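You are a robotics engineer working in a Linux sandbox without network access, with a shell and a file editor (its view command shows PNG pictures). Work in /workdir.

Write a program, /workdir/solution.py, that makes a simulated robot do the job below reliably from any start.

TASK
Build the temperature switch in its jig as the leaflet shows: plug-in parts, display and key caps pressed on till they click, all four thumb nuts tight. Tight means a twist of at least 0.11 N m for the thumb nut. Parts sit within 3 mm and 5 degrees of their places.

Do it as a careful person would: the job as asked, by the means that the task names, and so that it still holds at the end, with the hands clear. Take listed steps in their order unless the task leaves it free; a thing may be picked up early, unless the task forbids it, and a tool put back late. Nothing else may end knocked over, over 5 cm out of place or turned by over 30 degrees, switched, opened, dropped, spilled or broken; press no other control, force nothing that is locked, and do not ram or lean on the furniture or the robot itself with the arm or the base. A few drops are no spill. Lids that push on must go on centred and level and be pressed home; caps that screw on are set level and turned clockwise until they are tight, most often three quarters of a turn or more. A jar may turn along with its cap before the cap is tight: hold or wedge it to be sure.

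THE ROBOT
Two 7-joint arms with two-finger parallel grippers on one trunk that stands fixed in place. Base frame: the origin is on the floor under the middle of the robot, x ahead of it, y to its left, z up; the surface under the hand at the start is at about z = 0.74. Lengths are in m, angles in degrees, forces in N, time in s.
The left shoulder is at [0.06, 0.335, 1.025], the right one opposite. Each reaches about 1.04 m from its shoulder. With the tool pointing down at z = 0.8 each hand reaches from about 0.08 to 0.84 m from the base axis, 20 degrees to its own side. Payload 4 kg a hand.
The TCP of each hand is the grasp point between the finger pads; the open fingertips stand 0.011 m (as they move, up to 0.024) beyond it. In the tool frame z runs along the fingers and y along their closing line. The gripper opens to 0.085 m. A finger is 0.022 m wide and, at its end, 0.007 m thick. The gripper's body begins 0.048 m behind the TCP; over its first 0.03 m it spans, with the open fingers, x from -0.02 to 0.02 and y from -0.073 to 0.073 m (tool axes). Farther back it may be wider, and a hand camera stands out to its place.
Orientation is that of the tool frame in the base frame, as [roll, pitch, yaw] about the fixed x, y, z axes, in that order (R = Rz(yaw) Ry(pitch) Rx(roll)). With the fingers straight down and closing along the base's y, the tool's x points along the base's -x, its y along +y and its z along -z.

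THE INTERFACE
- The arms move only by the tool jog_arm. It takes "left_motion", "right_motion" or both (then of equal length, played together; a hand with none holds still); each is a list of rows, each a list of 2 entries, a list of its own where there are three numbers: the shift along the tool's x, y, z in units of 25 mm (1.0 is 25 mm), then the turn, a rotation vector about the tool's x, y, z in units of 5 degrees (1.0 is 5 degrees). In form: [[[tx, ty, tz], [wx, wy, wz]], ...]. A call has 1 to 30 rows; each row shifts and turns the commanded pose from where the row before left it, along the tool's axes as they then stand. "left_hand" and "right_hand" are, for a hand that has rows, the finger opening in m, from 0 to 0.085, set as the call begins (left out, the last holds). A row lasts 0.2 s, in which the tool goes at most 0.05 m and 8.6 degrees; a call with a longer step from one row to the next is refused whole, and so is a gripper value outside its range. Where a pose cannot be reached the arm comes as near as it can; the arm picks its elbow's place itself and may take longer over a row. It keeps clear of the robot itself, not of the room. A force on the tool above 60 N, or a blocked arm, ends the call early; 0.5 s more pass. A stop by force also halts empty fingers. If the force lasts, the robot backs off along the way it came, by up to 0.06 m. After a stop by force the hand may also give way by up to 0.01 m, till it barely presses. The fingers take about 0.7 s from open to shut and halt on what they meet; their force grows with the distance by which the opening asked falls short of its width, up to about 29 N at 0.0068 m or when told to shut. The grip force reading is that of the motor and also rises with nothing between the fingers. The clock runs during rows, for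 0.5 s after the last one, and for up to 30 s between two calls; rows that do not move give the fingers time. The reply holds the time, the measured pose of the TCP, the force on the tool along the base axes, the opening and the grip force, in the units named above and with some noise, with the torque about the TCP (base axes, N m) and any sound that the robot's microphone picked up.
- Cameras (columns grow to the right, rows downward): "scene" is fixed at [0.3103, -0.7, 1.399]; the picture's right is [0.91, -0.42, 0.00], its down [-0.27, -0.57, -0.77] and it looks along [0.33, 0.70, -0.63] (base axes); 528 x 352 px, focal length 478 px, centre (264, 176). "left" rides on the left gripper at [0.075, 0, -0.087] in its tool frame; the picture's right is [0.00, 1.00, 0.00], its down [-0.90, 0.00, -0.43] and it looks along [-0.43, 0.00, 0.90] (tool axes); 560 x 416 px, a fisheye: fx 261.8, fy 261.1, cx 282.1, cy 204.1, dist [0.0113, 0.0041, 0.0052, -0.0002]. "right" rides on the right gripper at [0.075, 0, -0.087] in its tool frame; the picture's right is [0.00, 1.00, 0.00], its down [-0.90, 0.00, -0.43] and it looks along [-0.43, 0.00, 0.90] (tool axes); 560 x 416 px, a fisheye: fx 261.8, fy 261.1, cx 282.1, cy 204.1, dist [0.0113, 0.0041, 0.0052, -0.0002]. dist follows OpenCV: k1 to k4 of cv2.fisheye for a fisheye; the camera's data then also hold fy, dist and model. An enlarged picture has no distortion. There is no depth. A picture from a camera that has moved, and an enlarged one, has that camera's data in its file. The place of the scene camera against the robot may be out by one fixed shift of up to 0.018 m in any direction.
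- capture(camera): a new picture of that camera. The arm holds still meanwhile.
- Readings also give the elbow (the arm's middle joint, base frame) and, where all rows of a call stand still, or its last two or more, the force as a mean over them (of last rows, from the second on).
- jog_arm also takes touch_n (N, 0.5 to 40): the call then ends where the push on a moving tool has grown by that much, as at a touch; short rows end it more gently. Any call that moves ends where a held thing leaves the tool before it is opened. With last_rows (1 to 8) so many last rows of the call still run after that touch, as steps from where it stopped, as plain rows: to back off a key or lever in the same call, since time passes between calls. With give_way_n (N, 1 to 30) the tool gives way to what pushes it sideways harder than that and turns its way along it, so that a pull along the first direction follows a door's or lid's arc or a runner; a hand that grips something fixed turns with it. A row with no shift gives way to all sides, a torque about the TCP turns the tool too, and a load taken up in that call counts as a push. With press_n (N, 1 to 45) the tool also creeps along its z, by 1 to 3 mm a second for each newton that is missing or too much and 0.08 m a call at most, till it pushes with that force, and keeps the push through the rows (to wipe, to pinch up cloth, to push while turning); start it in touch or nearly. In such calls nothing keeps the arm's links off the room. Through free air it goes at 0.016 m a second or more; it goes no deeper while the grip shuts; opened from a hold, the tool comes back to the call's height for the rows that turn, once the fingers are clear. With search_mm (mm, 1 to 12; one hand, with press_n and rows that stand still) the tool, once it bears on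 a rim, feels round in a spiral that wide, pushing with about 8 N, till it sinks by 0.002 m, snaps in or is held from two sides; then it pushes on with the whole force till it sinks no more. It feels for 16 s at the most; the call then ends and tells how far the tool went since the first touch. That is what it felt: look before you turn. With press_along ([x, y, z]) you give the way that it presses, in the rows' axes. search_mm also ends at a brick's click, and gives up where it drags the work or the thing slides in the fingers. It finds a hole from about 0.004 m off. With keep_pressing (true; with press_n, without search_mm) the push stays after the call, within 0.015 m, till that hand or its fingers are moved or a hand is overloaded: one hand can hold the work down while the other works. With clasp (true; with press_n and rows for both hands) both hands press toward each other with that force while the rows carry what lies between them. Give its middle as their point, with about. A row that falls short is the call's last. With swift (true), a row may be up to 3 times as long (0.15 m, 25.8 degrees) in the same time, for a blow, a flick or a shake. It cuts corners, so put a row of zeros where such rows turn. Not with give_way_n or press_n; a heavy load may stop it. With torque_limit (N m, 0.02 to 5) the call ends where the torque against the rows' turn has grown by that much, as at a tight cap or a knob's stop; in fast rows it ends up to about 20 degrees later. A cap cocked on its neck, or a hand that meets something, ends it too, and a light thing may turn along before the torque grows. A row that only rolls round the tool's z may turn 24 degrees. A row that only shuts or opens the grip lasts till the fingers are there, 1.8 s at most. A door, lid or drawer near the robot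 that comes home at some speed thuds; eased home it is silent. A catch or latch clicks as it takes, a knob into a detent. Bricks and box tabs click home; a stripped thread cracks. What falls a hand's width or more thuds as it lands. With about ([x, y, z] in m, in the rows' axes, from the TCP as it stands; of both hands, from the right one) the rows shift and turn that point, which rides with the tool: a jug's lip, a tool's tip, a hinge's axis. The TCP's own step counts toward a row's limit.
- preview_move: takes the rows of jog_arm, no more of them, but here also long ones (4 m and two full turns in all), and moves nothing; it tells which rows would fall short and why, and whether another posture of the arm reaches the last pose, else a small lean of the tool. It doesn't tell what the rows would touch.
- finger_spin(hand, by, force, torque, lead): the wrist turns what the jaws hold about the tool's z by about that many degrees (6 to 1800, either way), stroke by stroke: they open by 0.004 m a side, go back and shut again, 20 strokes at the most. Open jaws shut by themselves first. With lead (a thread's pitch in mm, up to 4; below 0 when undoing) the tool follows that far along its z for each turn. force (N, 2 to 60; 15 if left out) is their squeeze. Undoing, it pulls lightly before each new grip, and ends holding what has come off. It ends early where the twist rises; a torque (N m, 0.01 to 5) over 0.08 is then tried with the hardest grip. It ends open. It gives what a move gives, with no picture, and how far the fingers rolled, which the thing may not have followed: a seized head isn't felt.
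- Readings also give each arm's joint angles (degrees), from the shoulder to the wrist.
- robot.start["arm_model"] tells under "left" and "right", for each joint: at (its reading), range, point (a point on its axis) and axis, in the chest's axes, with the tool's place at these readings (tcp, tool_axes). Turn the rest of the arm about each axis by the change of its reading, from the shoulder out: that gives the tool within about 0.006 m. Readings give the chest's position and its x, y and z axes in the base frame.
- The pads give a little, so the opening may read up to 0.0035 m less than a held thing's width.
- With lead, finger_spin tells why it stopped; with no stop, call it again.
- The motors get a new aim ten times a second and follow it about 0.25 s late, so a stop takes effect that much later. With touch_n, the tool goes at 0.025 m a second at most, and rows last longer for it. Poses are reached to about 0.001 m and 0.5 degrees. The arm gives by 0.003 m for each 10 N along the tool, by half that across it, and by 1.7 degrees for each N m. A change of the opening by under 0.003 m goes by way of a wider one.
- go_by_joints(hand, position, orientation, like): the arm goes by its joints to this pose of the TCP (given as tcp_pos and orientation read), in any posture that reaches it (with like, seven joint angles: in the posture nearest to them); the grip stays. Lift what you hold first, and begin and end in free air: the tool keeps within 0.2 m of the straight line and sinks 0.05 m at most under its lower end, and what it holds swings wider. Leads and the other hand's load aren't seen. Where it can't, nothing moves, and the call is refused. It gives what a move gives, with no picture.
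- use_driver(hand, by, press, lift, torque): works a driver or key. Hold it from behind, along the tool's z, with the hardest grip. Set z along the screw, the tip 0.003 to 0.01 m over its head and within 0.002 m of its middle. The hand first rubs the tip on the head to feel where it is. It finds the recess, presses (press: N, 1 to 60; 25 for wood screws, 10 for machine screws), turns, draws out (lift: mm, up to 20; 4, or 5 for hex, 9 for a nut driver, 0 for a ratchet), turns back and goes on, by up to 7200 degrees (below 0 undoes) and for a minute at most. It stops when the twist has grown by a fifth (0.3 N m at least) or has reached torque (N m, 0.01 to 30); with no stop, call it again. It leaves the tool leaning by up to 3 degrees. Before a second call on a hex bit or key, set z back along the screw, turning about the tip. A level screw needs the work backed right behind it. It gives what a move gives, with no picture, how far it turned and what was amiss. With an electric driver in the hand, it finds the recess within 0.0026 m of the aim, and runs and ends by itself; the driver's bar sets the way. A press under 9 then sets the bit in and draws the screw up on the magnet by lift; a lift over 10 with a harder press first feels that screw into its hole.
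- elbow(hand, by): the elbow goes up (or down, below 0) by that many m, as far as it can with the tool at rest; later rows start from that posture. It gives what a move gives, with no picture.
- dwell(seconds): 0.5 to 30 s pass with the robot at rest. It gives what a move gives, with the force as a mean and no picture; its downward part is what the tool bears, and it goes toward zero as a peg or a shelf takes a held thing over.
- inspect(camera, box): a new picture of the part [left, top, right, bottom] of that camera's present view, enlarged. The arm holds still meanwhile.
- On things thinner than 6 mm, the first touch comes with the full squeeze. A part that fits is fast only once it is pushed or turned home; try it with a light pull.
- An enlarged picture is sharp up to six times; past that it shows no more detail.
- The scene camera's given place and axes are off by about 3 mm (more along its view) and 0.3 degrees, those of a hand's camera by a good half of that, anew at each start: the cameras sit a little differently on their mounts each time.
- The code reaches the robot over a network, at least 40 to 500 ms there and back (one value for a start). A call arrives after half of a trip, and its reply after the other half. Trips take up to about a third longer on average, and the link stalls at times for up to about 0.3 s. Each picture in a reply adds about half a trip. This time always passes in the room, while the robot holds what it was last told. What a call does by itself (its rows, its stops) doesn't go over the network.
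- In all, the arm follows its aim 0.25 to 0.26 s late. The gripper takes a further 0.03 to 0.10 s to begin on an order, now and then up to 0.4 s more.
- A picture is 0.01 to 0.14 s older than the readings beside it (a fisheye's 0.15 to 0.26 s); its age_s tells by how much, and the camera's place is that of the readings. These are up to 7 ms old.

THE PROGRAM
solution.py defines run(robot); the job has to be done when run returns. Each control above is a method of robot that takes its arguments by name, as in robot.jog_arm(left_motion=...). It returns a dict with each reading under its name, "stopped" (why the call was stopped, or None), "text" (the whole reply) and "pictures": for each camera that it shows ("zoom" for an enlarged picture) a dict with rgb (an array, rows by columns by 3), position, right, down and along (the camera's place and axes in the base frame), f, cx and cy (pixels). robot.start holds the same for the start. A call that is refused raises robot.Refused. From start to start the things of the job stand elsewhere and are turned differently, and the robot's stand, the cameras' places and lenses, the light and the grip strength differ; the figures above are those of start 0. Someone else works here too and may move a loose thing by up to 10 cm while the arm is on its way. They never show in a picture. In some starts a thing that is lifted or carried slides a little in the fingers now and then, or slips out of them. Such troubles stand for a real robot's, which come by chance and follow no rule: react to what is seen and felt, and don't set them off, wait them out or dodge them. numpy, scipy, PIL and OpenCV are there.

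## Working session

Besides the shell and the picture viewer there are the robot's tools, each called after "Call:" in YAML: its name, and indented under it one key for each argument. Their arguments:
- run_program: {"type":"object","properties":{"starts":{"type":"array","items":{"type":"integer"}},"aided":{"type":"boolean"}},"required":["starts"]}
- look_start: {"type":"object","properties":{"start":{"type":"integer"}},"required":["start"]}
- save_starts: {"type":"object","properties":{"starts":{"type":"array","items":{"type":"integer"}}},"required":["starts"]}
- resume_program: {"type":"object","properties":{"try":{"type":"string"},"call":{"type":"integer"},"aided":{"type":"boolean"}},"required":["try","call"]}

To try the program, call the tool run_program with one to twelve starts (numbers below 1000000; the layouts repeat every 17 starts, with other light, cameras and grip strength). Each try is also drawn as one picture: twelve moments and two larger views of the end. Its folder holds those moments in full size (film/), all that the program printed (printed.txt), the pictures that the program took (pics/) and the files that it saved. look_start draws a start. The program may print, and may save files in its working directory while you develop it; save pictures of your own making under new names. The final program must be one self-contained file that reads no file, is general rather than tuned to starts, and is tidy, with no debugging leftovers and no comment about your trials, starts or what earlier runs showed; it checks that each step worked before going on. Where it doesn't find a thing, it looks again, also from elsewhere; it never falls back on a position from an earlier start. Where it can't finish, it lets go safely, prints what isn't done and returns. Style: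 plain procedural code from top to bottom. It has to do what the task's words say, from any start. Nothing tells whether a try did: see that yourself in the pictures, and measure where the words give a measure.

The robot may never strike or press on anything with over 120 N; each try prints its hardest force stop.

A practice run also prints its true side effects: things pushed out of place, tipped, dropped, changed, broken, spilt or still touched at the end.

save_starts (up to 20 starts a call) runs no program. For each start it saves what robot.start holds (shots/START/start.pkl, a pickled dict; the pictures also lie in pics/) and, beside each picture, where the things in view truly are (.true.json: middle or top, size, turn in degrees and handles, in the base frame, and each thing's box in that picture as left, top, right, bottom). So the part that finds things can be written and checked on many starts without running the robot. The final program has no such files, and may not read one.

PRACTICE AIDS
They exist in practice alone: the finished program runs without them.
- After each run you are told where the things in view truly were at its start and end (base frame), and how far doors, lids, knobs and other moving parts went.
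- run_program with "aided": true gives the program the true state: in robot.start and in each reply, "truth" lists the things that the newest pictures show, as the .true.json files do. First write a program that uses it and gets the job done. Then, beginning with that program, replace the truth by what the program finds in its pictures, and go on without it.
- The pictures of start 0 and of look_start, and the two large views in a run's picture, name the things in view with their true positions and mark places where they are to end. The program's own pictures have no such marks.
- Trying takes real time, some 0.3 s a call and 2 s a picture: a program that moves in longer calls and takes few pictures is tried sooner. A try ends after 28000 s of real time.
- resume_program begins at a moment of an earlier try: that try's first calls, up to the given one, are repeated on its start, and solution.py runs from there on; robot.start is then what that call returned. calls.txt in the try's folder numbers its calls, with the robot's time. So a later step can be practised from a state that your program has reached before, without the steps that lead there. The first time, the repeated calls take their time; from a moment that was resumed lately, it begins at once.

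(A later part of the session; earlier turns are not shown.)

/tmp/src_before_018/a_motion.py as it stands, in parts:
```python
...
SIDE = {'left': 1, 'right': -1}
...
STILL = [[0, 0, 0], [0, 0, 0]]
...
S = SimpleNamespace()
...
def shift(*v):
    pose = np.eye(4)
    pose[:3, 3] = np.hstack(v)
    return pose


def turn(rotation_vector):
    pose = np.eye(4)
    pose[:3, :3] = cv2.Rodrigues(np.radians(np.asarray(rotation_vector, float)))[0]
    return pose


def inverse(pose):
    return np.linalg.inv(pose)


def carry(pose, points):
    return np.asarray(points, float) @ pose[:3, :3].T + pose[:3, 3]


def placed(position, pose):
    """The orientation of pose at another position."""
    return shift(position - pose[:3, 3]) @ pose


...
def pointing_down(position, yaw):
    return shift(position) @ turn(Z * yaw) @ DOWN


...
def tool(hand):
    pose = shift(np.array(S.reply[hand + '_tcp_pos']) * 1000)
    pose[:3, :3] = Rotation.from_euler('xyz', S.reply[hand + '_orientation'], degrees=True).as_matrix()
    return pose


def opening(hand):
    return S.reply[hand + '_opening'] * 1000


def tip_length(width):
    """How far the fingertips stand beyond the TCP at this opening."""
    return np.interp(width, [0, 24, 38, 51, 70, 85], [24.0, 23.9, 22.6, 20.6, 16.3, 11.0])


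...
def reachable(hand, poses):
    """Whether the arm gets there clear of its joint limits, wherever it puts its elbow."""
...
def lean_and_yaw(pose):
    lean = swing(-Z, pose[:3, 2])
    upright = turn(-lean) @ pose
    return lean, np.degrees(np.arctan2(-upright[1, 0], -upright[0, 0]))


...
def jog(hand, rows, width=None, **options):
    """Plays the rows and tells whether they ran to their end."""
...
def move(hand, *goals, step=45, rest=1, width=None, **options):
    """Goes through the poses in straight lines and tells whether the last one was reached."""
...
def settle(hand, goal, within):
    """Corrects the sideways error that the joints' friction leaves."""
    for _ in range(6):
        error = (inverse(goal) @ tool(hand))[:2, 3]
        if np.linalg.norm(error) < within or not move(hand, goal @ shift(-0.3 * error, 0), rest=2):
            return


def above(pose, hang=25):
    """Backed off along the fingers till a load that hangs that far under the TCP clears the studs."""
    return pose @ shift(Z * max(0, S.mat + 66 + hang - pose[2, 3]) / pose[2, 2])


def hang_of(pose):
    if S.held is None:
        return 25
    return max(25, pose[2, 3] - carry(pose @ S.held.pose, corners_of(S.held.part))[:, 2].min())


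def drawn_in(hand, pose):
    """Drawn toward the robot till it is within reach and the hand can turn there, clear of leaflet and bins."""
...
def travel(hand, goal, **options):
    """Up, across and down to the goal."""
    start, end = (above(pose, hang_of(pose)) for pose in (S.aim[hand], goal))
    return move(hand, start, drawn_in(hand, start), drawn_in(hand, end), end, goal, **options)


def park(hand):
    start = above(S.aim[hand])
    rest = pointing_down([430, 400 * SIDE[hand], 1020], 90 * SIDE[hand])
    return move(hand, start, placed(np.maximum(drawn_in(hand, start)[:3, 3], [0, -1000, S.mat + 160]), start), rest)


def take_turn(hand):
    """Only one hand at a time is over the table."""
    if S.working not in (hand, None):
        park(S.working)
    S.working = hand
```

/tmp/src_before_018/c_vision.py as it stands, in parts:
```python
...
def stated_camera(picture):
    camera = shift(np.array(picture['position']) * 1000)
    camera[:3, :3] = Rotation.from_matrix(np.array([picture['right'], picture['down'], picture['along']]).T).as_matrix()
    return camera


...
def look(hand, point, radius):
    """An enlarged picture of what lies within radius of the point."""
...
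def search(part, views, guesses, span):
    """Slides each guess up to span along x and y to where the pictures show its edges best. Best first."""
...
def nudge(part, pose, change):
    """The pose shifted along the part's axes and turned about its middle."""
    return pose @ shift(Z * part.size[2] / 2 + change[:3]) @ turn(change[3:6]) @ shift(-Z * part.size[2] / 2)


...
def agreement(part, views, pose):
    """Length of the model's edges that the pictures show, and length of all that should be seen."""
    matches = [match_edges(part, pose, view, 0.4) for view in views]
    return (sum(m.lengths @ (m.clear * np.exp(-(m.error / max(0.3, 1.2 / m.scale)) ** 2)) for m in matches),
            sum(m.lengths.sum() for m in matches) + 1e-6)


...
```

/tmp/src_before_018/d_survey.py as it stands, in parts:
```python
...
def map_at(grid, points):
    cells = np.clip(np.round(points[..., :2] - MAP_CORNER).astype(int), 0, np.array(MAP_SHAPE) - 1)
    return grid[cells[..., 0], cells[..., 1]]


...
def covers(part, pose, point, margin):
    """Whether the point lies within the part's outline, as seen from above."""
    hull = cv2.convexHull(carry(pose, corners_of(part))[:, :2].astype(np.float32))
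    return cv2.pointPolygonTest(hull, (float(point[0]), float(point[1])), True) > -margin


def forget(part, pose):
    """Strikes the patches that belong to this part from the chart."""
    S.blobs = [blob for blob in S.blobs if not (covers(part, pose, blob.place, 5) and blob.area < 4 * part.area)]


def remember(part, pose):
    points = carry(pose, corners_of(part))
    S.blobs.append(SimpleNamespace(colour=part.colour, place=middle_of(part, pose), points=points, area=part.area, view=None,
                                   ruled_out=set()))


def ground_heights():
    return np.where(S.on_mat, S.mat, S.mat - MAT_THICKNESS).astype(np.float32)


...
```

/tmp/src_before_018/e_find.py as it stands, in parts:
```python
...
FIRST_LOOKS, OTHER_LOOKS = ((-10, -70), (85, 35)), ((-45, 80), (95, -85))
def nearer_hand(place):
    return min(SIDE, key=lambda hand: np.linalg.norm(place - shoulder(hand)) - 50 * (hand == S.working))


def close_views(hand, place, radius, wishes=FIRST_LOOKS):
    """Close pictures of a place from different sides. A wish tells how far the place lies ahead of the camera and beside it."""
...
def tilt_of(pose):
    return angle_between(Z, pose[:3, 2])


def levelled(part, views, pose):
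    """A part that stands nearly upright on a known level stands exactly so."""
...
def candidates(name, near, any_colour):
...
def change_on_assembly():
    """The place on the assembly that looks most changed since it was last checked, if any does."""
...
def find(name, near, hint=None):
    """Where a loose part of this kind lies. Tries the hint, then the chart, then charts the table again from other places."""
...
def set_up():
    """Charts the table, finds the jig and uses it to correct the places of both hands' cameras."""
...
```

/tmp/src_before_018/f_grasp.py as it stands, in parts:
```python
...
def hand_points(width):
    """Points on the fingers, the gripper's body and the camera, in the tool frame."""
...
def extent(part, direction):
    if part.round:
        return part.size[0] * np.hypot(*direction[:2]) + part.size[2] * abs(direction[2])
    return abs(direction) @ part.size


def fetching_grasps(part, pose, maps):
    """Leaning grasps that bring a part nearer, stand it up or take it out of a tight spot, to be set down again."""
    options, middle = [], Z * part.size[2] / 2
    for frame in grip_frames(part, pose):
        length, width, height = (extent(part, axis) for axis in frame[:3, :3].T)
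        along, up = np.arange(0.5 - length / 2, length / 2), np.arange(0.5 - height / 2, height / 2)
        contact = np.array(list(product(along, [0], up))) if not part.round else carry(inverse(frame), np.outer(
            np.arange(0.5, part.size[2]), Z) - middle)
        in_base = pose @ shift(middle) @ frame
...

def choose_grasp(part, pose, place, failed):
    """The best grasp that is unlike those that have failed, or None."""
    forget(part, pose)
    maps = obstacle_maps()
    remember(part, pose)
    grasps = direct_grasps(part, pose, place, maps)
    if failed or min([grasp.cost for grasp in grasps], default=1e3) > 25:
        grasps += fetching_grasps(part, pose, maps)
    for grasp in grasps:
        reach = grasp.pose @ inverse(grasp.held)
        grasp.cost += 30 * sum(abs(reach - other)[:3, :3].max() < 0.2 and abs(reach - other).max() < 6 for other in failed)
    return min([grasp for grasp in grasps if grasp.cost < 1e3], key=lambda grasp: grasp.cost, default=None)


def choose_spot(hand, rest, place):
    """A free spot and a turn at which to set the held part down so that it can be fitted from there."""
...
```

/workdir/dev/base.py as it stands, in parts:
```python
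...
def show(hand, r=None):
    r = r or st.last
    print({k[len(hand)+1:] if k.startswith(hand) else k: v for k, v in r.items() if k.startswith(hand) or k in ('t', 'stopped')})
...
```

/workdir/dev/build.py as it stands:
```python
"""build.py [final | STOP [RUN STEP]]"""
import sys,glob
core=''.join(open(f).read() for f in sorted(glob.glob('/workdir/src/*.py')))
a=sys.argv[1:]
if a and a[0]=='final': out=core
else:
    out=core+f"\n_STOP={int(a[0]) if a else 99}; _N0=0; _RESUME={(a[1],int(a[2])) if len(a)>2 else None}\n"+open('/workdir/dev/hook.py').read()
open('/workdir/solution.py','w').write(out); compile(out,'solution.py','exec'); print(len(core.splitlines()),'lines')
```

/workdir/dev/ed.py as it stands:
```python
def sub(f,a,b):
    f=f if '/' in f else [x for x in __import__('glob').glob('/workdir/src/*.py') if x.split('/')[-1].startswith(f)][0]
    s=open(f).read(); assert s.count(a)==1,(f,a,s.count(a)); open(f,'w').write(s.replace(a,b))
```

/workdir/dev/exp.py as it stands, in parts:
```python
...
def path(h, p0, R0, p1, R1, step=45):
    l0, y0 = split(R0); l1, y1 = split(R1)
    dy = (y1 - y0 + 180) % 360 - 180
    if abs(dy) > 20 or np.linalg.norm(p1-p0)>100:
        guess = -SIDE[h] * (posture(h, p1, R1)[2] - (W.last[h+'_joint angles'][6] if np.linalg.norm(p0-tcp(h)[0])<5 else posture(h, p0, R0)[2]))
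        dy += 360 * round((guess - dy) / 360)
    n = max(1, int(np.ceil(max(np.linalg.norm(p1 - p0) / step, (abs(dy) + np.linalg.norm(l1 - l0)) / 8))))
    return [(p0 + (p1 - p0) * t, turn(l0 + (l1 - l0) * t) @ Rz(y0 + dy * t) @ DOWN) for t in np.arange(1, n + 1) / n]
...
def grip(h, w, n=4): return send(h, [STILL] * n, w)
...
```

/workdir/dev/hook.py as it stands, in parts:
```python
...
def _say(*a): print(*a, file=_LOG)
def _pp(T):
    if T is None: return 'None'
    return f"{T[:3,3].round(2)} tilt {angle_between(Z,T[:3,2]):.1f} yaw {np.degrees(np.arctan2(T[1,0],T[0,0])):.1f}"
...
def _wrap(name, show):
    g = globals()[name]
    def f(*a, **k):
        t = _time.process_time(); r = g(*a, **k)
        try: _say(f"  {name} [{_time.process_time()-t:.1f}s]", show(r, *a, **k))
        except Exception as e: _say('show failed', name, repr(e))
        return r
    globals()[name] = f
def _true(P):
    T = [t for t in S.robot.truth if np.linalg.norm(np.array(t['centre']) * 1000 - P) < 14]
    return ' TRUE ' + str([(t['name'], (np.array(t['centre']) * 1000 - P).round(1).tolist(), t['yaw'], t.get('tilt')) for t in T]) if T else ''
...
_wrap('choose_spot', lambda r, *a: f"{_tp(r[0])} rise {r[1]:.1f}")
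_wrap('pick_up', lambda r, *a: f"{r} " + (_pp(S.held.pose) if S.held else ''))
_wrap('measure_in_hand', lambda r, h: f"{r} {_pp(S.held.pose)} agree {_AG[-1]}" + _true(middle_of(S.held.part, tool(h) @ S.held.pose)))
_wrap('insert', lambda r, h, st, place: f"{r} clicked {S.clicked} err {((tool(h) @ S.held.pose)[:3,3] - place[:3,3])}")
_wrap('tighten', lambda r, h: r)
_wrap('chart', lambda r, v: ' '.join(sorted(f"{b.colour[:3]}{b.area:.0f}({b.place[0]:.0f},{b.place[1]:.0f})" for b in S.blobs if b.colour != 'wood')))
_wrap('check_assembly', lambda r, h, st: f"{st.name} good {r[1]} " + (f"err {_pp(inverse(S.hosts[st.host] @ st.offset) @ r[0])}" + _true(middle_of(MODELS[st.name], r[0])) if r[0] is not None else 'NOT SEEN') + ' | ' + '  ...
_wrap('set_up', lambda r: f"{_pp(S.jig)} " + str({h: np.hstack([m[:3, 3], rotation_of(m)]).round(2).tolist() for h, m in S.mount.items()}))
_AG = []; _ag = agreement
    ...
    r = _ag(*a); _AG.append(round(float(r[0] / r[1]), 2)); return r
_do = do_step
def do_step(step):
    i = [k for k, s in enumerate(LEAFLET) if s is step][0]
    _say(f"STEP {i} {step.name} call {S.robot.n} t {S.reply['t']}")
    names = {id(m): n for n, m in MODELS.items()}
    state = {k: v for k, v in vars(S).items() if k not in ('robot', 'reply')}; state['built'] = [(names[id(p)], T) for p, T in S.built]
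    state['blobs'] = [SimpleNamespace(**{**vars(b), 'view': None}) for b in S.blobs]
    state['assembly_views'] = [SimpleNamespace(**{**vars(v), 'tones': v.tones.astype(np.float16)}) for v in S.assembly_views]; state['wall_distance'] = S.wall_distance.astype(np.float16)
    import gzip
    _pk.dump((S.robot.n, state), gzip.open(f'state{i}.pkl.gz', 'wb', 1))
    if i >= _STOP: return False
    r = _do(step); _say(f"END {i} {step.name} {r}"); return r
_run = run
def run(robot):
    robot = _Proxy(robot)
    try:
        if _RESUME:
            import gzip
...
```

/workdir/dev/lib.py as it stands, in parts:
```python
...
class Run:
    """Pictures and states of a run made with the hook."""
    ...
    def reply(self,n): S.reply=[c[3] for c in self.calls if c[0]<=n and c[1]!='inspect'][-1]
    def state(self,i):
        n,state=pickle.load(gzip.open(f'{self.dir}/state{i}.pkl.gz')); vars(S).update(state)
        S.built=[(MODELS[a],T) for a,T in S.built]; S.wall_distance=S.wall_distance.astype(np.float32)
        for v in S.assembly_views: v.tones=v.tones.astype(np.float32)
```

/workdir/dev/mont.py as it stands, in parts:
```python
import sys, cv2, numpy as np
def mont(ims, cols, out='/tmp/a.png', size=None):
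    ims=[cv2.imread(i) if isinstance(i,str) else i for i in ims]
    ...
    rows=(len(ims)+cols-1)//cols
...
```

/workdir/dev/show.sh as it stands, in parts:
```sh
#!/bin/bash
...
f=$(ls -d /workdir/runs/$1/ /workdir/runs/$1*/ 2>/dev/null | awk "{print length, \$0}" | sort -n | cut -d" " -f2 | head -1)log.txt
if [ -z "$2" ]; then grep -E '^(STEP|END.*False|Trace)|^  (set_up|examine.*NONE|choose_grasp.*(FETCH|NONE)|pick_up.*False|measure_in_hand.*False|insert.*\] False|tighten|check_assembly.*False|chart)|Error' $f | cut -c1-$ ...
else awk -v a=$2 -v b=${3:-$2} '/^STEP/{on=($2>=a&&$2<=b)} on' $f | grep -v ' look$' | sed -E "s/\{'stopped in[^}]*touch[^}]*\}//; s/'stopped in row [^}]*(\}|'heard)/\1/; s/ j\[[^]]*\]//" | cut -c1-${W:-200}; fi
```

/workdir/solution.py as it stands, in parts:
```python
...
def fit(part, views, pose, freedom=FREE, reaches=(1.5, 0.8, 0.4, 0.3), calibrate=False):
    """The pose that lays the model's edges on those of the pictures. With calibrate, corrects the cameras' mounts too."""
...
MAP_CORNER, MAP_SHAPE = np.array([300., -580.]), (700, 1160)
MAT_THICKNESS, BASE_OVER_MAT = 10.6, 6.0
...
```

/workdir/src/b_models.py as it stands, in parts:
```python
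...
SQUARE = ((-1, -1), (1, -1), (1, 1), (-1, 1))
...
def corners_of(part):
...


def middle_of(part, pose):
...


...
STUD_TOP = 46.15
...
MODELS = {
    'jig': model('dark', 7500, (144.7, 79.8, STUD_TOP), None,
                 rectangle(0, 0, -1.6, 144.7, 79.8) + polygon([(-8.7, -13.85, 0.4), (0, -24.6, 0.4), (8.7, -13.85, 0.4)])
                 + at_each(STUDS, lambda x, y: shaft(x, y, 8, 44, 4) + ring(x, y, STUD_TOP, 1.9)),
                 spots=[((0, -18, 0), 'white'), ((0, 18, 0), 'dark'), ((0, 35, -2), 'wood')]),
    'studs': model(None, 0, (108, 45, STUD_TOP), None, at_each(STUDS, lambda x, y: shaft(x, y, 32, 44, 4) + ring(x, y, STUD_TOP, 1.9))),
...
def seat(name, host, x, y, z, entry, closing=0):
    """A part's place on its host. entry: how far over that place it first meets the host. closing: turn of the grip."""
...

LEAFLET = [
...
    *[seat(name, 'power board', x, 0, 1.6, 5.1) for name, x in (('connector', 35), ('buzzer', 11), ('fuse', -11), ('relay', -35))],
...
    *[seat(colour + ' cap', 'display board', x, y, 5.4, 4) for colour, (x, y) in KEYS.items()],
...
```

```bash
cd /workdir; cat > src/g_work.py <<'E'


# ---------------------------------------------------------------- handling the parts

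NUT_TORQUE, NUT_PITCH = 0.15, 0.7


def let_go(hand, by=6):
    """Opens the fingers a little and backs off."""
    jog(hand, [STILL] * 2, opening(hand) + by)
    S.held, start = None, S.aim[hand]
    move(hand, start @ shift(-Z * 12), above(start @ shift(-Z * 12)), step=20, rest=0)


def holding(hand):
    return S.held is not None and opening(hand) > S.held.width - 4


def pick_up(thing, grasp):
    """Checks from just over the part that it is still there, then grips it. Tells whether it is held."""
    part, hand = MODELS[thing.name], grasp.hand
    take_turn(hand)
    goal = grasp.pose @ inverse(grasp.held)
    standoff = shift(-Z * (24 if part.size[2] < 30 else 34))
    if not travel(hand, goal @ standoff, width=grasp.gap, rest=3):
        return False
    view = look(hand, middle_of(part, grasp.pose), part.size.max() / 2 + 12)
    pose = fit(part, thing.views + [view], grasp.pose, (1, 1, 0.3, 0, 0, 0 if part.round else 2), (0.8, 0.4, 0.3))
    if share_seen(part, [view], fit(part, [view], pose, (0.5, 0.5, 0.5, 0, 0, 0.5), (1.2, 0.8, 0.4))) < 0.4:
        return False
    goal = pose @ inverse(grasp.held)
    move(hand, goal, step=5, touch_n=4)
    if (inverse(tool(hand)) @ goal)[2, 3] > (2.5 if grasp.rest is None else 4):
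        return False
    settle(hand, goal, 0.9)
    relative = inverse(tool(hand)) @ pose
    jog(hand, [STILL] * 3, 0)
    if not -3.6 < opening(hand) - grasp.width < 1.5 + max(0, grasp.gap - grasp.width - 9):
        let_go(hand, 8)
        return False
    centred = shift(Y * -middle_of(part, relative)[1]) @ placed(relative[:3, 3], grasp.held)
    S.held = SimpleNamespace(part=part, pose=centred, width=grasp.width)
    forget(part, pose)
    if part.size[2] < 3 and S.mat + 3 < pose[2, 3] and not on_jig(pose[:3, 3]):
        S.left_behind.append(carry(pose, corners_of(part) * [1, 1, 0]))
    S.chart_is_new = False
    return move(hand, shift(Z * 6) @ S.aim[hand], step=6, rest=0) and holding(hand)


def measure_in_hand(hand):
    """Updates the held part's pose in the hand from a picture, and tells whether the picture shows it.

    One picture tells no depth, so a small shift is taken as one across the fingers and a large one as a slide along them."""
    part, now = S.held.part, tool(hand)
    pose = now @ S.held.pose
    views = [look(hand, middle_of(part, pose), part.size.max() / 2 + 14)]
    found = fit(part, views, pose, (1, 0.2, 0.2, 1, 1, 0.5) if part.large else (1, 0.1, 0, 0, 0.3, 0), (1.5, 0.8, 0.4, 0.3))
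    if share_seen(part, views, found) < 0.55 or np.linalg.norm(middle_of(part, found) - middle_of(part, pose)) > 1.5:
        rolls = (0, -12, 12, -24, 24) if part.size[2] > 30 else (0,)
        guesses = [nudge(part, pose, np.array([0, 0, -sunk, roll, pitch, 0]))
                   for sunk, roll, pitch in product(range(-4, 14), rolls, (0, -2, 2, -5, 5, -9, 9, -15, 15, -25, 25))]
        loose = (3, 2, 9, 20, 20, 2) if part.large else (0.3, 0.1, 9, 0, 5, 0)
        slid = [fit(part, views, guess, loose) for _, guess in search(part, views, guesses, 3 if part.large else 0.5)[:6]]
        found = max([found] + slid, key=lambda option: share_seen(part, views, option) + 0.1 * (option is found) * (
            np.linalg.norm(middle_of(part, found) - middle_of(part, pose)) < 1.5 or -1))
    seen = share_seen(part, views, found) > 0.4
    if seen:
        S.held.pose = inverse(now) @ found
    return seen


def set_down(hand, rest, place):
    """Sets the held part down on a free spot, resting as asked. Gives the place where it left the hand."""
    part = S.held.part
    if part.large and holding(hand) and travel(hand, drawn_in(hand, above(S.aim[hand], hang_of(S.aim[hand]))), rest=3):
        measure_in_hand(hand)
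    if holding(hand):
        goal, rise = choose_spot(hand, rest, place)
        if travel(hand, shift(Z * 14) @ goal) and holding(hand):
            move(hand, shift(-Z * (0 if rise else 6)) @ goal, step=2, touch_n=2)
    pose = tool(hand) @ S.held.pose
    remember(part, pose)
    let_go(hand, 8)
    return middle_of(part, pose)


def insert(hand, step, place):
    """Lowers the held part into its place and presses it home. Tells whether it was heard or felt to go in."""
    part = S.held.part

    def height():
        return (tool(hand) @ S.held.pose)[2, 3] - place[2, 3]

    def goal(lift):
        return shift(Z * lift) @ place @ inverse(S.held.pose)

    def home():
        return S.clicked if step.clicks else holding(hand) and height() < step.rests + (0.2 if step.rests else 1)

    S.clicked = False
    if not travel(hand, goal(step.entry + 14), rest=3):
        return False
    for _ in range(3):
        if not holding(hand) or not measure_in_hand(hand):
            return False
        tips = carry(inverse(S.held.pose), [(x, 0, tip_length(S.held.width)) for x in (-11, 11)])
        if tips[:, 2].min() < part.tips - 1.2 or not reachable(hand, goal(step.entry)):
            return False
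        if move(hand, goal(step.entry + 2), step=4, rest=2, touch_n=4):
            settle(hand, goal(step.entry + 2), 0.3)
            move(hand, goal(-3), step=2 if step.entry < 10 else 3.5, touch_n=4)
        if holding(hand) and step.clicks and not home() and height() < step.entry - 2:
            jog(hand, [STILL] * 5, press_n=18)
        if holding(hand) and not home():
            searched = not jog(hand, [STILL] * 4, press_n=18 if step.clicks else 9, search_mm=3)
            if step.rests and searched and holding(hand) and 'held from two sides' in S.reply['stopped'] and height() < step.entry:
                return True
        if home() or not holding(hand):
            return home()
        move(hand, placed(tool(hand)[:3, 3] + Z * (step.entry + 14 - height()), goal(0)), step=5, rest=3)
    return False


def tighten(hand, place):
    """Spins the nut at this place down its stud. Tells whether the twist rose to a tight one."""
    nut = MODELS['nut']
    around = place[:3, 3] + Z * (nut.tips + 2 + tip_length(nut.size[0]))
    if S.held is None:
        take_turn(hand)
        if not travel(hand, pointing_down(around + Z * 10, 90 * SIDE[hand]), width=nut.size[0] + 8):
            return False
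    for _ in range(5):
        if S.held is None:
            move(hand, pointing_down(around, lean_and_yaw(tool(hand))[1]), step=4, rest=2, touch_n=4)
        else:
            jog(hand, [STILL] * 3, press_n=4)
        S.reply = S.robot.finger_spin(hand=hand, by=1080, force=20, torque=NUT_TORQUE, lead=NUT_PITCH)
        S.aim[hand], S.held, stopped = tool(hand), None, S.reply['stopped']
        if stopped:
            break
    let_go(hand, max(3.5, nut.size[0] + 8 - opening(hand)))
    return 'torque asked' in str(stopped)


def place_of(step):
    return S.hosts[step.host] @ step.offset


def shifted(part, views, pose):
    """The pose of a part that stands within a millimetre or so of this one."""
    starts = [pose] + [pose @ shift(0.7 * i, 0.7 * j, 0) for i, j in SQUARE]
    fits = [fit(part, views, start, (0.7, 0.7, 0, 0, 0, 0 if part.round else 0.5), (1, 0.7, 0.4, 0.3)) for start in starts]
    return max(fits, key=lambda option: share_seen(part, views, option))


def check_assembly(hand, step):
    """Measures the assembly anew, since the base and the boards have play. Tells whether the part is seen in its place."""
    part, views = MODELS[step.name], close_views(hand, S.jig[:3, 3] + 20 * Z, 80)
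    S.hosts['studs'] = shifted(MODELS['studs'], views, S.jig)
    board = [other for other in LEAFLET[:LEAFLET.index(step) + 1] if 'board' in other.name][-1]
    S.hosts[board.name] = shifted(MODELS[board.name], views, place_of(board))
    seen = share_seen(part, views, shifted(part, views, place_of(step))) > 0.45
    if not seen:
        closer = close_views(hand, middle_of(part, place_of(step)), part.size.max() / 2 + 15, OTHER_LOOKS)
        seen = max(share_seen(part, [view], shifted(part, [view], place_of(step))) for view in closer) > 0.45
    if seen:
        S.built.append((part, place_of(step)))
        S.assembly_views = views
    return seen


def lies_in_place(step, pose):
    error = inverse(place_of(step)) @ pose
    return np.linalg.norm(error[:2, 3]) < 2 and error[2, 3] < step.rests + 1.8 and tilt_of(error) < 6


def do_step(step):
    """Finds the part, brings it into reach and upright if need be, fits it and checks it. Tells whether it sits."""
    part, hint, failed = MODELS[step.name], None, []
    S.clicked = False
    for _ in range(14):
        place = place_of(step)
        thing = find(step.name, place[:3, 3], hint)
        if thing is None:
            return False
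        hint, hand = middle_of(part, thing.pose), S.working
        if not lies_in_place(step, thing.pose) or step.clicks and not S.clicked:
            grasp = choose_grasp(part, thing.pose, place, failed)
            if grasp is None:
                return False
            hand = grasp.hand
            if not pick_up(thing, grasp):
                failed.append(grasp.pose @ inverse(grasp.held))
                let_go(hand, 0 if S.held is None else 6)
                continue
            if grasp.rest is not None or not insert(hand, step, place):
                hint = set_down(hand, np.eye(4) if grasp.rest is None else grasp.rest, place)
                continue
            hint = middle_of(part, place)
            if step.name != 'nut':
                let_go(hand, 5)
        if (step.name != 'nut' or tighten(hand, place)) and check_assembly(hand, step):
            return True
    return False


def start(robot):
    S.robot, S.reply, S.aim, S.working, S.held, S.clicked = robot, robot.start, {}, 'right', None, False
    S.aim = {hand: tool(hand) for hand in SIDE}
    S.camera_on_tool = {hand: inverse(tool(hand)) @ stated_camera(robot.start['pictures'][hand]) for hand in SIDE}
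    S.mount, S.cast = {hand: np.eye(4) for hand in SIDE}, {hand: np.zeros(2) for hand in SIDE}
    S.mat, S.wall_distance = 740 + MAT_THICKNESS, np.full(MAP_SHAPE, 1e3, np.float32)
    S.jig, S.hosts, S.built, S.blobs, S.left_behind, S.assembly_views = None, {}, [], [], [], []
    take_turn('left')


def build(to_do):
    """Strikes each step from the list as it is done. In the end each nut is tried again, as the others may have eased it."""
    while to_do and do_step(to_do[0]):
        to_do.pop(0)
    if not to_do:
        to_do += [step for step in LEAFLET if step.name == 'nut' and not tighten(S.working, place_of(step))]


def run(robot):
    to_do = list(LEAFLET)
    start(robot)
    try:
        if set_up():
            build(to_do)
    except robot.Refused as refusal:
        print('A call was refused:', refusal)
    if S.held is not None:
        set_down(S.working, np.eye(4), S.jig)
    park(S.working)
    print('Not done: ' + ', '.join(step.name for step in to_do) if to_do else 'The temperature switch is built.')
E
python3 - <<'E'
import sys; sys.path.insert(0,'dev')
from ed import sub
sub('b_','''def seat(name, host, x, y, z, entry, closing=0):
    """A part's place on its host. entry: how far over that place it first meets the host. closing: turn of the grip."""
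    return SimpleNamespace(name=name, host=host, offset=shift(x, y, z) @ turn(Z * closing), entry=entry, clicks=host != 'studs')
''','''class Step:
    """A part's place on its host. entry: how far over that place it first meets the host. closing: turn of the grip.
    rests: how far over that place it comes to rest before it is screwed down."""

    def __init__(self, name, host, x, y, z, entry, closing=0, rests=0):
        self.name, self.host, self.offset = name, host, shift(x, y, z) @ turn(Z * closing)
        self.entry, self.rests, self.clicks = entry, rests, host != 'studs'
''')
E
git diff --stat 2>/dev/null | tail -1
```

```text
(no output)
```

```bash
cd /workdir; wc -l src/*.py; tail -24 src/b_models.py; grep -n "share_seen\|on_jig" src/*.py | cut -c1-90
```

```text
  210 src/a_motion.py
  148 src/b_models.py
  227 src/c_vision.py
  152 src/d_survey.py
  158 src/e_find.py
  170 src/f_grasp.py
  236 src/g_work.py
 1301 total
                 + ring(0, 0, 0, 9.6, -Z) + ring(0, 0, 0, 4.25, -Z), tips=6, round=True, either_way=True),
    **{colour + ' cap': model(colour, 145, (10.8, 10.8, 11.85), cylinder, ring(0, 0, 0, 4, -Z), 0.7, tips=3) for colour in KEYS},
}


class Step:
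    """A part's place on its host. entry: how far over that place it first meets the host. closing: turn of the grip.
    rests: how far over that place it comes to rest before it is screwed down."""

    def __init__(self, name, host, x, y, z, entry, closing=0, rests=0):
        self.name, self.host, self.offset = name, host, shift(x, y, z) @ turn(Z * closing)
        self.entry, self.rests, self.clicks = entry, rests, host != 'studs'


LEAFLET = [
    seat('power board', 'studs', 0, 0, 5, STUD_TOP - 5),
    *[seat(name, 'power board', x, 0, 1.6, 5.1) for name, x in (('connector', 35), ('buzzer', 11), ('fuse', -11), ('relay', -35))],
    *[seat('pillar', 'studs', x, y, 6.6, STUD_TOP - 6.6, 45 * np.sign(x * y)) for x, y in STUDS],
    seat('display board', 'studs', 0, 0, 28.6, STUD_TOP - 28.6),
    *[seat(colour + ' cap', 'display board', x, y, 5.4, 4) for colour, (x, y) in KEYS.items()],
    seat('display', 'display board', 0, 0, 1.6, 4.2),
    seat('cover', 'studs', 0, 0, 0, STUD_TOP),
    *[seat('nut', 'studs', x, y, 41, STUD_TOP - 41, 45 * np.sign(x * y)) for x, y in STUDS],
]
src/g_work.py:29:    if share_seen(part, [view], fit(part, [view], pose, (0.5, 0.5, 0.5, 0
src/g_work.py:44:    if part.size[2] < 3 and S.mat + 3 < pose[2, 3] and not on_jig(pose[:3
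src/g_work.py:58:    if share_seen(part, views, found) < 0.55 or np.linalg.norm(middle_of(
src/g_work.py:64:        found = max([found] + slid, key=lambda option: share_seen(part, v
src/g_work.py:66:    seen = share_seen(part, views, found) > 0.4
src/g_work.py:153:    return max(fits, key=lambda option: share_seen(part, views, option))
src/g_work.py:162:    seen = share_seen(part, views, shifted(part, views, place_of(step)))
src/g_work.py:165:        seen = max(share_seen(part, [view], shifted(part, [view], place_
```

```bash
cd /workdir; python3 - <<'E'
import sys; sys.path.insert(0,'dev')
from ed import sub
sub('b_','''class Step:
    """A part's place on its host. entry: how far over that place it first meets the host. closing: turn of the grip.
    rests: how far over that place it comes to rest before it is screwed down."""

    def __init__(self, name, host, x, y, z, entry, closing=0, rests=0):
        self.name, self.host, self.offset = name, host, shift(x, y, z) @ turn(Z * closing)
        self.entry, self.rests, self.clicks = entry, rests, host != 'studs'
''','''def seat(name, host, x, y, z, entry, closing=0, rests=0):
    """A part's place on its host. entry: how far over that place it first meets the host. closing: turn of the grip.
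    rests: how far over that place it comes to rest before it is screwed down."""
    return SimpleNamespace(name=name, host=host, offset=shift(x, y, z) @ turn(Z * closing), entry=entry, rests=rests, clicks=host != 'studs')
''')
sub('b_',"STUD_TOP - 41, 45 * np.sign(x * y))","STUD_TOP - 41, 45 * np.sign(x * y), 4)")
sub('g_',"LEAFLET[:LEAFLET.index(step) + 1]","LEAFLET[:len(S.built) + 1]")
sub('g_','''    if share_seen(part, views, found) < 0.55 or np.linalg.norm(middle_of(part, found) - middle_of(part, pose)) > 1.5:
''','''    far = np.linalg.norm(middle_of(part, found) - middle_of(part, pose)) > 1.5
    if far or share_seen(part, views, found) < 0.55:
''')
sub('g_','''        slid = [fit(part, views, guess, loose) for _, guess in search(part, views, guesses, 3 if part.large else 0.5)[:6]]
        found = max([found] + slid, key=lambda option: share_seen(part, views, option) + 0.1 * (option is found) * (
            np.linalg.norm(middle_of(part, found) - middle_of(part, pose)) < 1.5 or -1))
''','''        slid = max([fit(part, views, guess, loose) for _, guess in search(part, views, guesses, 3 if part.large else 0.5)[:6]],
                   key=lambda option: share_seen(part, views, option))
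        if share_seen(part, views, slid) > share_seen(part, views, found) + (-0.1 if far else 0.1):
            found = slid
''')
sub('c_','''def has_colours(''','''def share_seen(part, views, pose):
    return np.divide(*agreement(part, views, pose))


def has_colours(''')
sub('d_','''def forget(part, pose):''','''def on_jig(point, margin=0):
    return S.jig is not None and covers(MODELS['jig'], S.jig, point, margin)


def forget(part, pose):''')
sub('d_',"if not covers(MODELS['jig'], S.jig, blob.place, 0):","if not on_jig(blob.place):")
sub('e_','''
             and (S.jig is None or not covers(MODELS['jig'], S.jig, blob.place, -4))]''',''' and not on_jig(blob.place, -4)]''')
# examine / find
sub('e_','''def examine(name, place, levels=None):
    """Looks closely at a place. Gives what lies there (name, pose and pictures), or None."""
    part, hand = MODELS[name], nearer_hand(place)
    if levels is None:
        near = place + (35 if part.large else 18) * np.array([X, -X, Y, -Y])
        levels = np.unique(map_at(ground_heights(), near))
        levels = np.linspace(levels[0], levels[-1], 2 * len(levels) - 1)
    radius''','''def examine(name, place):
    """Looks closely at a place. Gives the pose and pictures of a loose part of this kind that lies there, or None."""
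    part, hand = MODELS[name], nearer_hand(place)
    levels = np.unique(map_at(ground_heights(), place + (35 if part.large else 18) * np.array([X, -X, Y, -Y])))
    levels = np.linspace(levels[0], levels[-1], 2 * len(levels) - 1)
    if on_jig(place, 5):
        levels, place = np.arange(S.mat, S.jig[2, 3] + STUD_TOP + 2, 3), np.array([*place[:2], min(place[2], S.jig[2, 3] + STUD_TOP)])
    else:
        place = np.array([*place[:2], min(place[2], S.mat + 20)])
    radius''')
sub('e_','''    if share < 0.47:
        return None
    return SimpleNamespace(name=found, pose=levelled(MODELS[found], views, pose), views=views)
''','''    if found != name or share < (0.56 if on_jig(pose[:3, 3]) else 0.47) or is_built(part, pose):
        return None
    return SimpleNamespace(name=name, pose=levelled(part, views, pose), views=views)
''')
sub('e_','''        if hint is not None and not again:
            on_assembly = covers(MODELS['jig'], S.jig, hint, 0)
            thing = examine(name, hint, np.arange(hint[2] - 18, hint[2] + 3, 4) if on_assembly else None)
            if thing and thing.name == name and not is_built(thing):
                return thing
            continue
        for blob in candidates(name, near, again == 3)[:8]:
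            thing = examine(name, blob.place)
            if thing and thing.name == name and not is_built(thing):
                return thing
            blob.ruled_out.add(name)
            if not thing and not S.chart_is_new:
                break
        place = change_on_assembly() if again and S.assembly_views else None
        if place is not None:
            thing = examine(name, place, np.arange(S.mat, place[2] + 20, 4))
            if thing and thing.name == name and not is_built(thing):
                return thing
    return None


def is_built(thing):
    part = MODELS[thing.name]
    return any(other is part and np.linalg.norm(middle_of(part, pose) - middle_of(part, thing.pose)) < 6 for other, pose in S.built)
''','''        elif hint is not None:
            thing = examine(name, hint)
            if thing:
                return thing
            continue
        for blob in candidates(name, near, again == 3)[:8 if S.chart_is_new else 2]:
            thing = examine(name, blob.place)
            if thing:
                return thing
        place = change_on_assembly() if again and S.assembly_views else None
        thing = None if place is None else examine(name, place)
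        if thing:
            return thing
    return None
''')
sub('e_','''def examine(name, place):''','''def is_built(part, pose):
    return any(np.linalg.norm(middle_of(other, place) - middle_of(part, pose)) < 6 for other, place in S.built if other.large == part.large)


def examine(name, place):''')
sub('e_',"if name not in blob.ruled_out and abs(","if abs(")
sub('d_',", slant=slant, view=view, ruled_out=set()))",", slant=slant, view=view))")
sub('d_',''', area=part.area, view=None,
                                   ruled_out=set()))''',''', area=part.area, view=None))''')
# grasps
sub('f_',"product(np.arange(16) * np.pi / 8, (-80, -130, -190))]","product(np.arange(16) * np.pi / 8, (-80, -130, -190, -250, -310))]")
sub('f_',"zip((5, 0.4, 0.06), maps)","zip((12, 0.4, 0.06), maps)")
sub('f_',"default=1e3) > 25:","default=1e3) > 45:")
sub('f_','''                for tip_over in (0,) if part.large else (0, 90, -90):
                    rest = turn(Y * tip_over)
                    upright = (rest @ inverse(frame))[2, 2]
                    drop = max(0, 1 - carry(rest @ grip, corners * [1, 0, 0])[:, 2].min() - (length if tip_over else height) / 2)
                    if abs(pitch + tip_over) <= 50 and hold > 2.4 and (drop < 5 or height < 3):
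                        cost = (25 + 150 * (1 - (abs(upright) if part.reversible else upright)) + 3 * max(0, 7 - hold) + 2.5 * drop
                                + abs(pitch) / 8 + abs(roll) / 3 + abs(aside) / 4)
                        held = inverse(shift(middle) @ frame @ grip @ shift(-Z * tip_length(width)))
                        options.append(SimpleNamespace(cost=cost, pose=pose, held=held, width=width, gap=gap, rest=rest @ inverse(frame)))
''','''                if hold < 2.5:
                    continue
                in_part = frame @ grip @ shift(-Z * tip_length(width))
                drops = np.maximum(0, 1 - (carry(in_part, hand_points(width) * [1, 0, 1]) @ ups.T).min(0) - feet)
                for (rest, cost), drop in zip(rests, drops):
                    if drop < 5 or height < 3:
                        cost += 45 + 3 * max(0, 7 - hold) + 2.5 * drop + abs(pitch) / 8 + abs(roll) / 3 + abs(aside) / 4
                        options.append(SimpleNamespace(cost=cost, pose=pose, held=inverse(shift(middle) @ in_part), width=width, gap=gap, rest=rest))
''')
sub('f_','''        rolls = (0, -8, 8, -14''','''        rests = ways_to_rest(part, pose, frame)
        ups = np.array([rest[2, :3] for rest, _ in rests])
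        feet = np.array([extent(part, up) / 2 for up in ups])
        rolls = (0, -8, 8, -14''')
sub('f_','''def fetching_grasps(''','''def ways_to_rest(part, pose, frame):
    """Orientations in which a part gripped in this frame can be let go, each with a cost for how far from upright it ends.
    A part that is tipped over nearly all the way falls the rest of it."""
    topples = np.degrees(np.arctan2(extent(part, frame[:3, 2]), extent(part, frame[:3, 0])))
    rests = []
    for tip_over in (0,) if part.large or tilt_of(pose) < 45 else (0, 90, -90, 80, -80, 70, -70):
        short = (90 - abs(tip_over)) % 90
        upright = (turn(Y * 90 * np.sign(tip_over)) @ inverse(frame))[2, 2]
        if short < 0.62 * topples:
            rests.append((turn(Y * tip_over) @ inverse(frame), 150 * (1 - (abs(upright) if part.reversible else upright)) + 12 * short / topples))
    return rests


def fetching_grasps(''')
E
python3 - <<'E'
import re
s=open('/workdir/src/f_grasp.py').read()
print(s[s.index('def fetching_grasps'):s.index('def choose_grasp')])
E
```

```text
def fetching_grasps(part, pose, maps):
    """Leaning grasps that bring a part nearer, stand it up or take it out of a tight spot, to be set down again."""
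    options, middle = [], Z * part.size[2] / 2
    for frame in grip_frames(part, pose):
        length, width, height = (extent(part, axis) for axis in frame[:3, :3].T)
        along, up = np.arange(0.5 - length / 2, length / 2), np.arange(0.5 - height / 2, height / 2)
        contact = np.array(list(product(along, [0], up))) if not part.round else carry(inverse(frame), np.outer(
            np.arange(0.5, part.size[2]), Z) - middle)
        in_base = pose @ shift(middle) @ frame
        floor = in_base[2, 3] - extent(part, pose[2, :3]) / 2
        rests = ways_to_rest(part, pose, frame)
        ups = np.array([rest[2, :3] for rest, _ in rests])
        feet = np.array([extent(part, up) / 2 for up in ups])
        rolls = (0, -8, 8, -14, 14, -20, 20, -25, 25) if height > 30 else (0,)
        pitches = (0, -8, 8, -16, 16) + (() if part.large else (-24, 24, -32, 32, -40, 40, -45, 45, -50, 50))
        for pitch, roll, aside in product(pitches, rolls, (0,) if part.large else (0, -3, 3, -6, 6, -9, 9, -12, 12)):
            gap = min(85, width + 9 + 0.6 * abs(roll))
            tips = turn(Y * pitch) @ turn(X * roll) @ DOWN @ shift(X * aside)
            corners = np.array([(11 * i, (gap / 2 + 7) * j, 0) for i, j in SQUARE])
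            spare = carry(in_base @ tips, corners)[:, 2].min() - (floor + 1.3 if height > 3 else floor - 2.5)
            deepest = min(spare / -(in_base @ tips)[2, 2], 7 if height < 30 else 0)
            for depth in (deepest, deepest - 3):
                grip = tips @ shift(Z * depth)
                on_pad = carry(inverse(grip), contact)
                hold = np.sum((abs(on_pad[:, 0]) < 10.5) & (on_pad[:, 2] < -0.3)) ** (1 if part.round else 0.5)
                if hold < 2.5:
                    continue
                in_part = frame @ grip @ shift(-Z * tip_length(width))
                drops = np.maximum(0, 1 - (carry(in_part, hand_points(width) * [1, 0, 1]) @ ups.T).min(0) - feet)
                for (rest, cost), drop in zip(rests, drops):
                    if drop < 5 or height < 3:
                        cost += 45 + 3 * max(0, 7 - hold) + 2.5 * drop + abs(pitch) / 8 + abs(roll) / 3 + abs(aside) / 4
                        options.append(SimpleNamespace(cost=cost, pose=pose, held=inverse(shift(middle) @ in_part), width=width, gap=gap, rest=rest))
    grasps = []
    for gap, hand in product({option.gap for option in options}, SIDE):
        group = [option for option in options if option.gap == gap]
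        poses = np.array([pose @ inverse(option.held) for option in group])
        costs = np.array([option.cost for option in group]) + strain(hand, poses) + 3 * (hand != S.working)
        best = np.argsort(costs)[:1500]
        for k, cost in zip(best, costs[best] + crowding(poses[best], gap, maps)):
            grasps.append(SimpleNamespace(**{**vars(group[k]), 'hand': hand, 'cost': cost}))
    return grasps
```

```bash
cd /workdir; python3 - <<'E'
import sys; sys.path.insert(0,'dev')
from ed import sub
sub('f_',"(carry(in_part, hand_points(width) * [1, 0, 1]) @ ups.T)","(carry(in_part, profile) @ ups.T)")
sub('f_',"        rests = ways_to_rest(part, pose, frame)\n","        rests, profile = ways_to_rest(part, pose, frame), hand_points(width) * [1, 0, 1]\n")
sub('g_','''def let_go(hand, by=6):
    """Opens the fingers a little and backs off."""
    jog(hand, [STILL] * 2, opening(hand) + by)
    S.held, start = None, S.aim[hand]
    move(hand, start @ shift(-Z * 12), above(start @ shift(-Z * 12)), step=20, rest=0)
''','''def back_off(hand):
    clear = S.aim[hand] @ shift(-Z * 12)
    move(hand, clear, above(clear), step=20, rest=0)


def let_go(hand, by):
    jog(hand, [STILL] * 2, opening(hand) + by)
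    S.held = None
    back_off(hand)
''')
sub('g_',"    let_go(hand, max(3.5, nut.size[0] + 8 - opening(hand)))\n","    back_off(hand)\n")
sub('g_',"                let_go(hand, 0 if S.held is None else 6)\n","                if S.held is None:\n                    back_off(hand)\n                else:\n                    let_go(hand, 6)\n")
sub('g_',"        let_go(hand, 8)\n        return False\n    centred","        jog(hand, [STILL] * 2, max(grasp.gap, opening(hand) + 6))\n        return False\n    centred")
h='/workdir/dev/hook.py'
sub(h,"""_wrap('tighten', lambda r, h: r)""","""_wrap('tighten', lambda r, *a: r)""")
s=open(h).read()
i=s.index("_wrap('check_assembly'"); j=s.index("_wrap('set_up'")
s=s[:i]+"""_wrap('check_assembly', lambda r, h, st: f"{st.name} {r} share {max(_AG[-6:])} " + _true(middle_of(MODELS[st.name], place_of(st))) + ' | ' + ' | '.join(f'{k} {(inverse(S.jig) @ v)[:2,3]}' for k, v in S.hosts.items()))
"""+s[j:]
s=s.replace("""f"{r} " + (_pp(S.held.pose) if S.held else ''))""","""f"{r} share {_AG[-1]} " + (_pp(S.held.pose) if S.held else ''))""")
s=s.replace("    r = _do(step); _say","    r = (_only_fetch if _FETCH else _do)(step); _say")
s=s.replace("_do = do_step\n",'''_do = do_step
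_SEEN = []; _cands = candidates
def candidates(*a): return [b for b in _cands(*a) if all(np.linalg.norm(b.place[:2] - p[:2]) > 13 for p in _SEEN)]
def _only_fetch(step):
    part, hint, failed = MODELS[step.name], None, []
    place = S.jig @ {'studs': np.eye(4), 'power board': LEAFLET[0].offset, 'display board': LEAFLET[9].offset}[step.host] @ step.offset
    for _ in range(6):
        thing = find(step.name, place[:3, 3], hint)
        if thing is None: break
        hint = middle_of(part, thing.pose); grasp = choose_grasp(part, thing.pose, place, failed)
        if grasp is None or grasp.rest is None: _SEEN.append(hint); return True
        if not pick_up(thing, grasp):
            failed.append(grasp.pose @ inverse(grasp.held))
            back_off(grasp.hand) if S.held is None else let_go(grasp.hand, 6)
        else: hint = set_down(grasp.hand, grasp.rest, place)
    _say('END gave up False'); return True
''')
s=s.replace("_run = run\n","_run = run\nif _FETCH: tighten = lambda *a: True; place_of = lambda s: None\n")
open(h,'w').write(s)
b=open('/workdir/dev/build.py').read()
b=b.replace("a=sys.argv[1:]\n","a=sys.argv[1:]; F='fetch' in a; a=[x for x in a if x!='fetch']\n").replace("_N0=0;","_N0=0; _FETCH={F};")
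open('/workdir/dev/build.py','w').write(b)
s=open('/workdir/dev/show.sh').read().replace("check_assembly.*False","check_assembly.* False")
open('/workdir/dev/show.sh','w').write(s)
E
cat > dev/t9.py <<'E'
# offline: grasp + spot for lying parts
from lib import *
R=Run('017_start13'); R.state(1); S.camera_on_tool={h:shift(75,0,-87)@turn(Y*-25.5)@turn(Z*90) for h in SIDE}; S.mat=751
def tp(T): l,y=lean_and_yaw(T); return f"{T[:3,3].round(0)} lean {np.linalg.norm(l):.0f} yaw {y:.0f}"
for name in ['nut','red cap','buzzer','pillar','fuse','relay','connector','display']:
    part=MODELS[name]
    for face in ([X*90,X*180] if part.round else [X*90,Y*90,X*180]):
        h=abs(turn(face)[2,:3])@part.size/2
        pose=shift(520,250,751+h)@turn(Z*33)@turn(face)@shift(-Z*part.size[2]/2)
        t=time.time(); bl=list(S.blobs); g=choose_grasp(part,pose,S.jig@shift(0,0,30),[]); t=time.time()-t
        if g is None: print(name,face,'NONE'); continue
        forget(part,pose); S.held=SimpleNamespace(part=part,pose=g.held,width=g.width)
        goal,rise=choose_spot(g.hand,g.rest,S.jig@shift(0,0,30)); S.blobs=bl
        print(f"{name:9s}{face} {t:.1f}s cost {g.cost:.0f} {g.hand} {tp(pose@inverse(g.held))} -> {tp(goal)} rise {rise:.1f} tilt {tilt_of(goal@g.held):.0f} reach {reachable(g.hand,goal)}")
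E
cd dev; python3 t9.py
```

```text
nut      [90.  0.  0.] 0.2s cost 52 left [528. 237. 778.] lean 16 yaw 123 -> [660. -83. 776.] lean 64 yaw 90 rise 0.0 tilt 10 reach True
nut      [180.   0.   0.] 0.8s cost 204 left [524. 246. 778.] lean 8 yaw 138 -> [660. -82. 773.] lean 62 yaw 90 rise 0.0 tilt 110 reach True
red cap  [90.  0.  0.] 0.1s cost 53 left [525. 242. 778.] lean 8 yaw 123 -> [600. 297. 774.] lean 62 yaw 90 rise 0.0 tilt 20 reach True
red cap  [180.   0.   0.] 0.8s cost 203 left [527. 244. 778.] lean 8 yaw 138 -> [660. -84. 774.] lean 62 yaw 90 rise 0.0 tilt 110 reach True
buzzer   [90.  0.  0.] 0.2s cost 54 left [523. 245. 778.] lean 8 yaw 123 -> [660. -83. 773.] lean 62 yaw 90 rise 0.0 tilt 20 reach True
buzzer   [180.   0.   0.] 0.9s cost 202 left [526. 244. 778.] lean 8 yaw 138 -> [660. -85. 774.] lean 62 yaw 90 rise 0.0 tilt 110 reach True
pillar   [90.  0.  0.] 0.1s cost 53 left [525. 242. 778.] lean 16 yaw 123 -> [600. 300. 776.] lean 64 yaw 90 rise 0.0 tilt 10 reach True
pillar   [180.   0.   0.] 1.0s cost 45 left [520. 250. 782.] lean 0 yaw 138 -> [520. -80. 782.] lean 0 yaw 105 rise 0.0 tilt 180 reach True
fuse     [90.  0.  0.] 0.5s cost 50 left [530. 234. 781.] lean 24 yaw 123 -> [660. -79. 779.] lean 66 yaw 90 rise 0.0 tilt 0 reach True
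fuse     [ 0. 90.  0.] 0.2s cost 64 left [530. 256. 778.] lean 32 yaw -147 -> [600. 305. 774.] lean 58 yaw 90 rise 1.8 tilt 0 reach True
fuse     [180.   0.   0.] 0.5s cost 200 left [530. 235. 779.] lean 24 yaw 123 -> [660. -81. 779.] lean 66 yaw 90 rise 0.0 tilt 90 reach True
relay    [90.  0.  0.] 0.6s cost 50 left [530. 234. 781.] lean 24 yaw 123 -> [600. 301. 779.] lean 66 yaw 90 rise 0.0 tilt 0 reach True
relay    [ 0. 90.  0.] 0.6s cost 50 left [533. 259. 778.] lean 32 yaw -147 -> [660. -80. 775.] lean 58 yaw 90 rise 0.0 tilt 0 reach True
relay    [180.   0.   0.] 0.6s cost 200 left [534. 259. 781.] lean 32 yaw -147 -> [ 641. -111.  776.] lean 58 yaw -150 rise 0.0 tilt 90 reach True
connector[90.  0.  0.] 0.6s cost 51 left [527. 240. 781.] lean 16 yaw 123 -> [660. -82. 776.] lean 64 yaw 90 rise 0.0 tilt 10 reach True
connector[ 0. 90.  0.] 0.4s cost 52 left [530. 257. 778.] lean 16 yaw -147 -> [660. -81. 776.] lean 64 yaw 90 rise 0.0 tilt 10 reach True
connector[180.   0.   0.] 0.5s cost 200 left [530. 234. 779.] lean 24 yaw 123 -> [660. -80. 780.] lean 66 yaw 90 rise 0.0 tilt 90 reach True
display  [90.  0.  0.] 0.6s cost 51 left [528. 238. 779.] lean 16 yaw 123 -> [580. 313. 775.] lean 64 yaw 90 rise 0.0 tilt 10 reach True
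display  [ 0. 90.  0.] 4.5s cost 50 left [523. 252. 797.] lean 8 yaw -147 -> [600. 321. 775.] lean 62 yaw 90 rise 0.0 tilt 20 reach True
display  [180.   0.   0.] 0.4s cost 198 left [528. 255. 779.] lean 24 yaw -147 -> [600. 302. 783.] lean 66 yaw 90 rise 0.0 tilt 90 reach True
```

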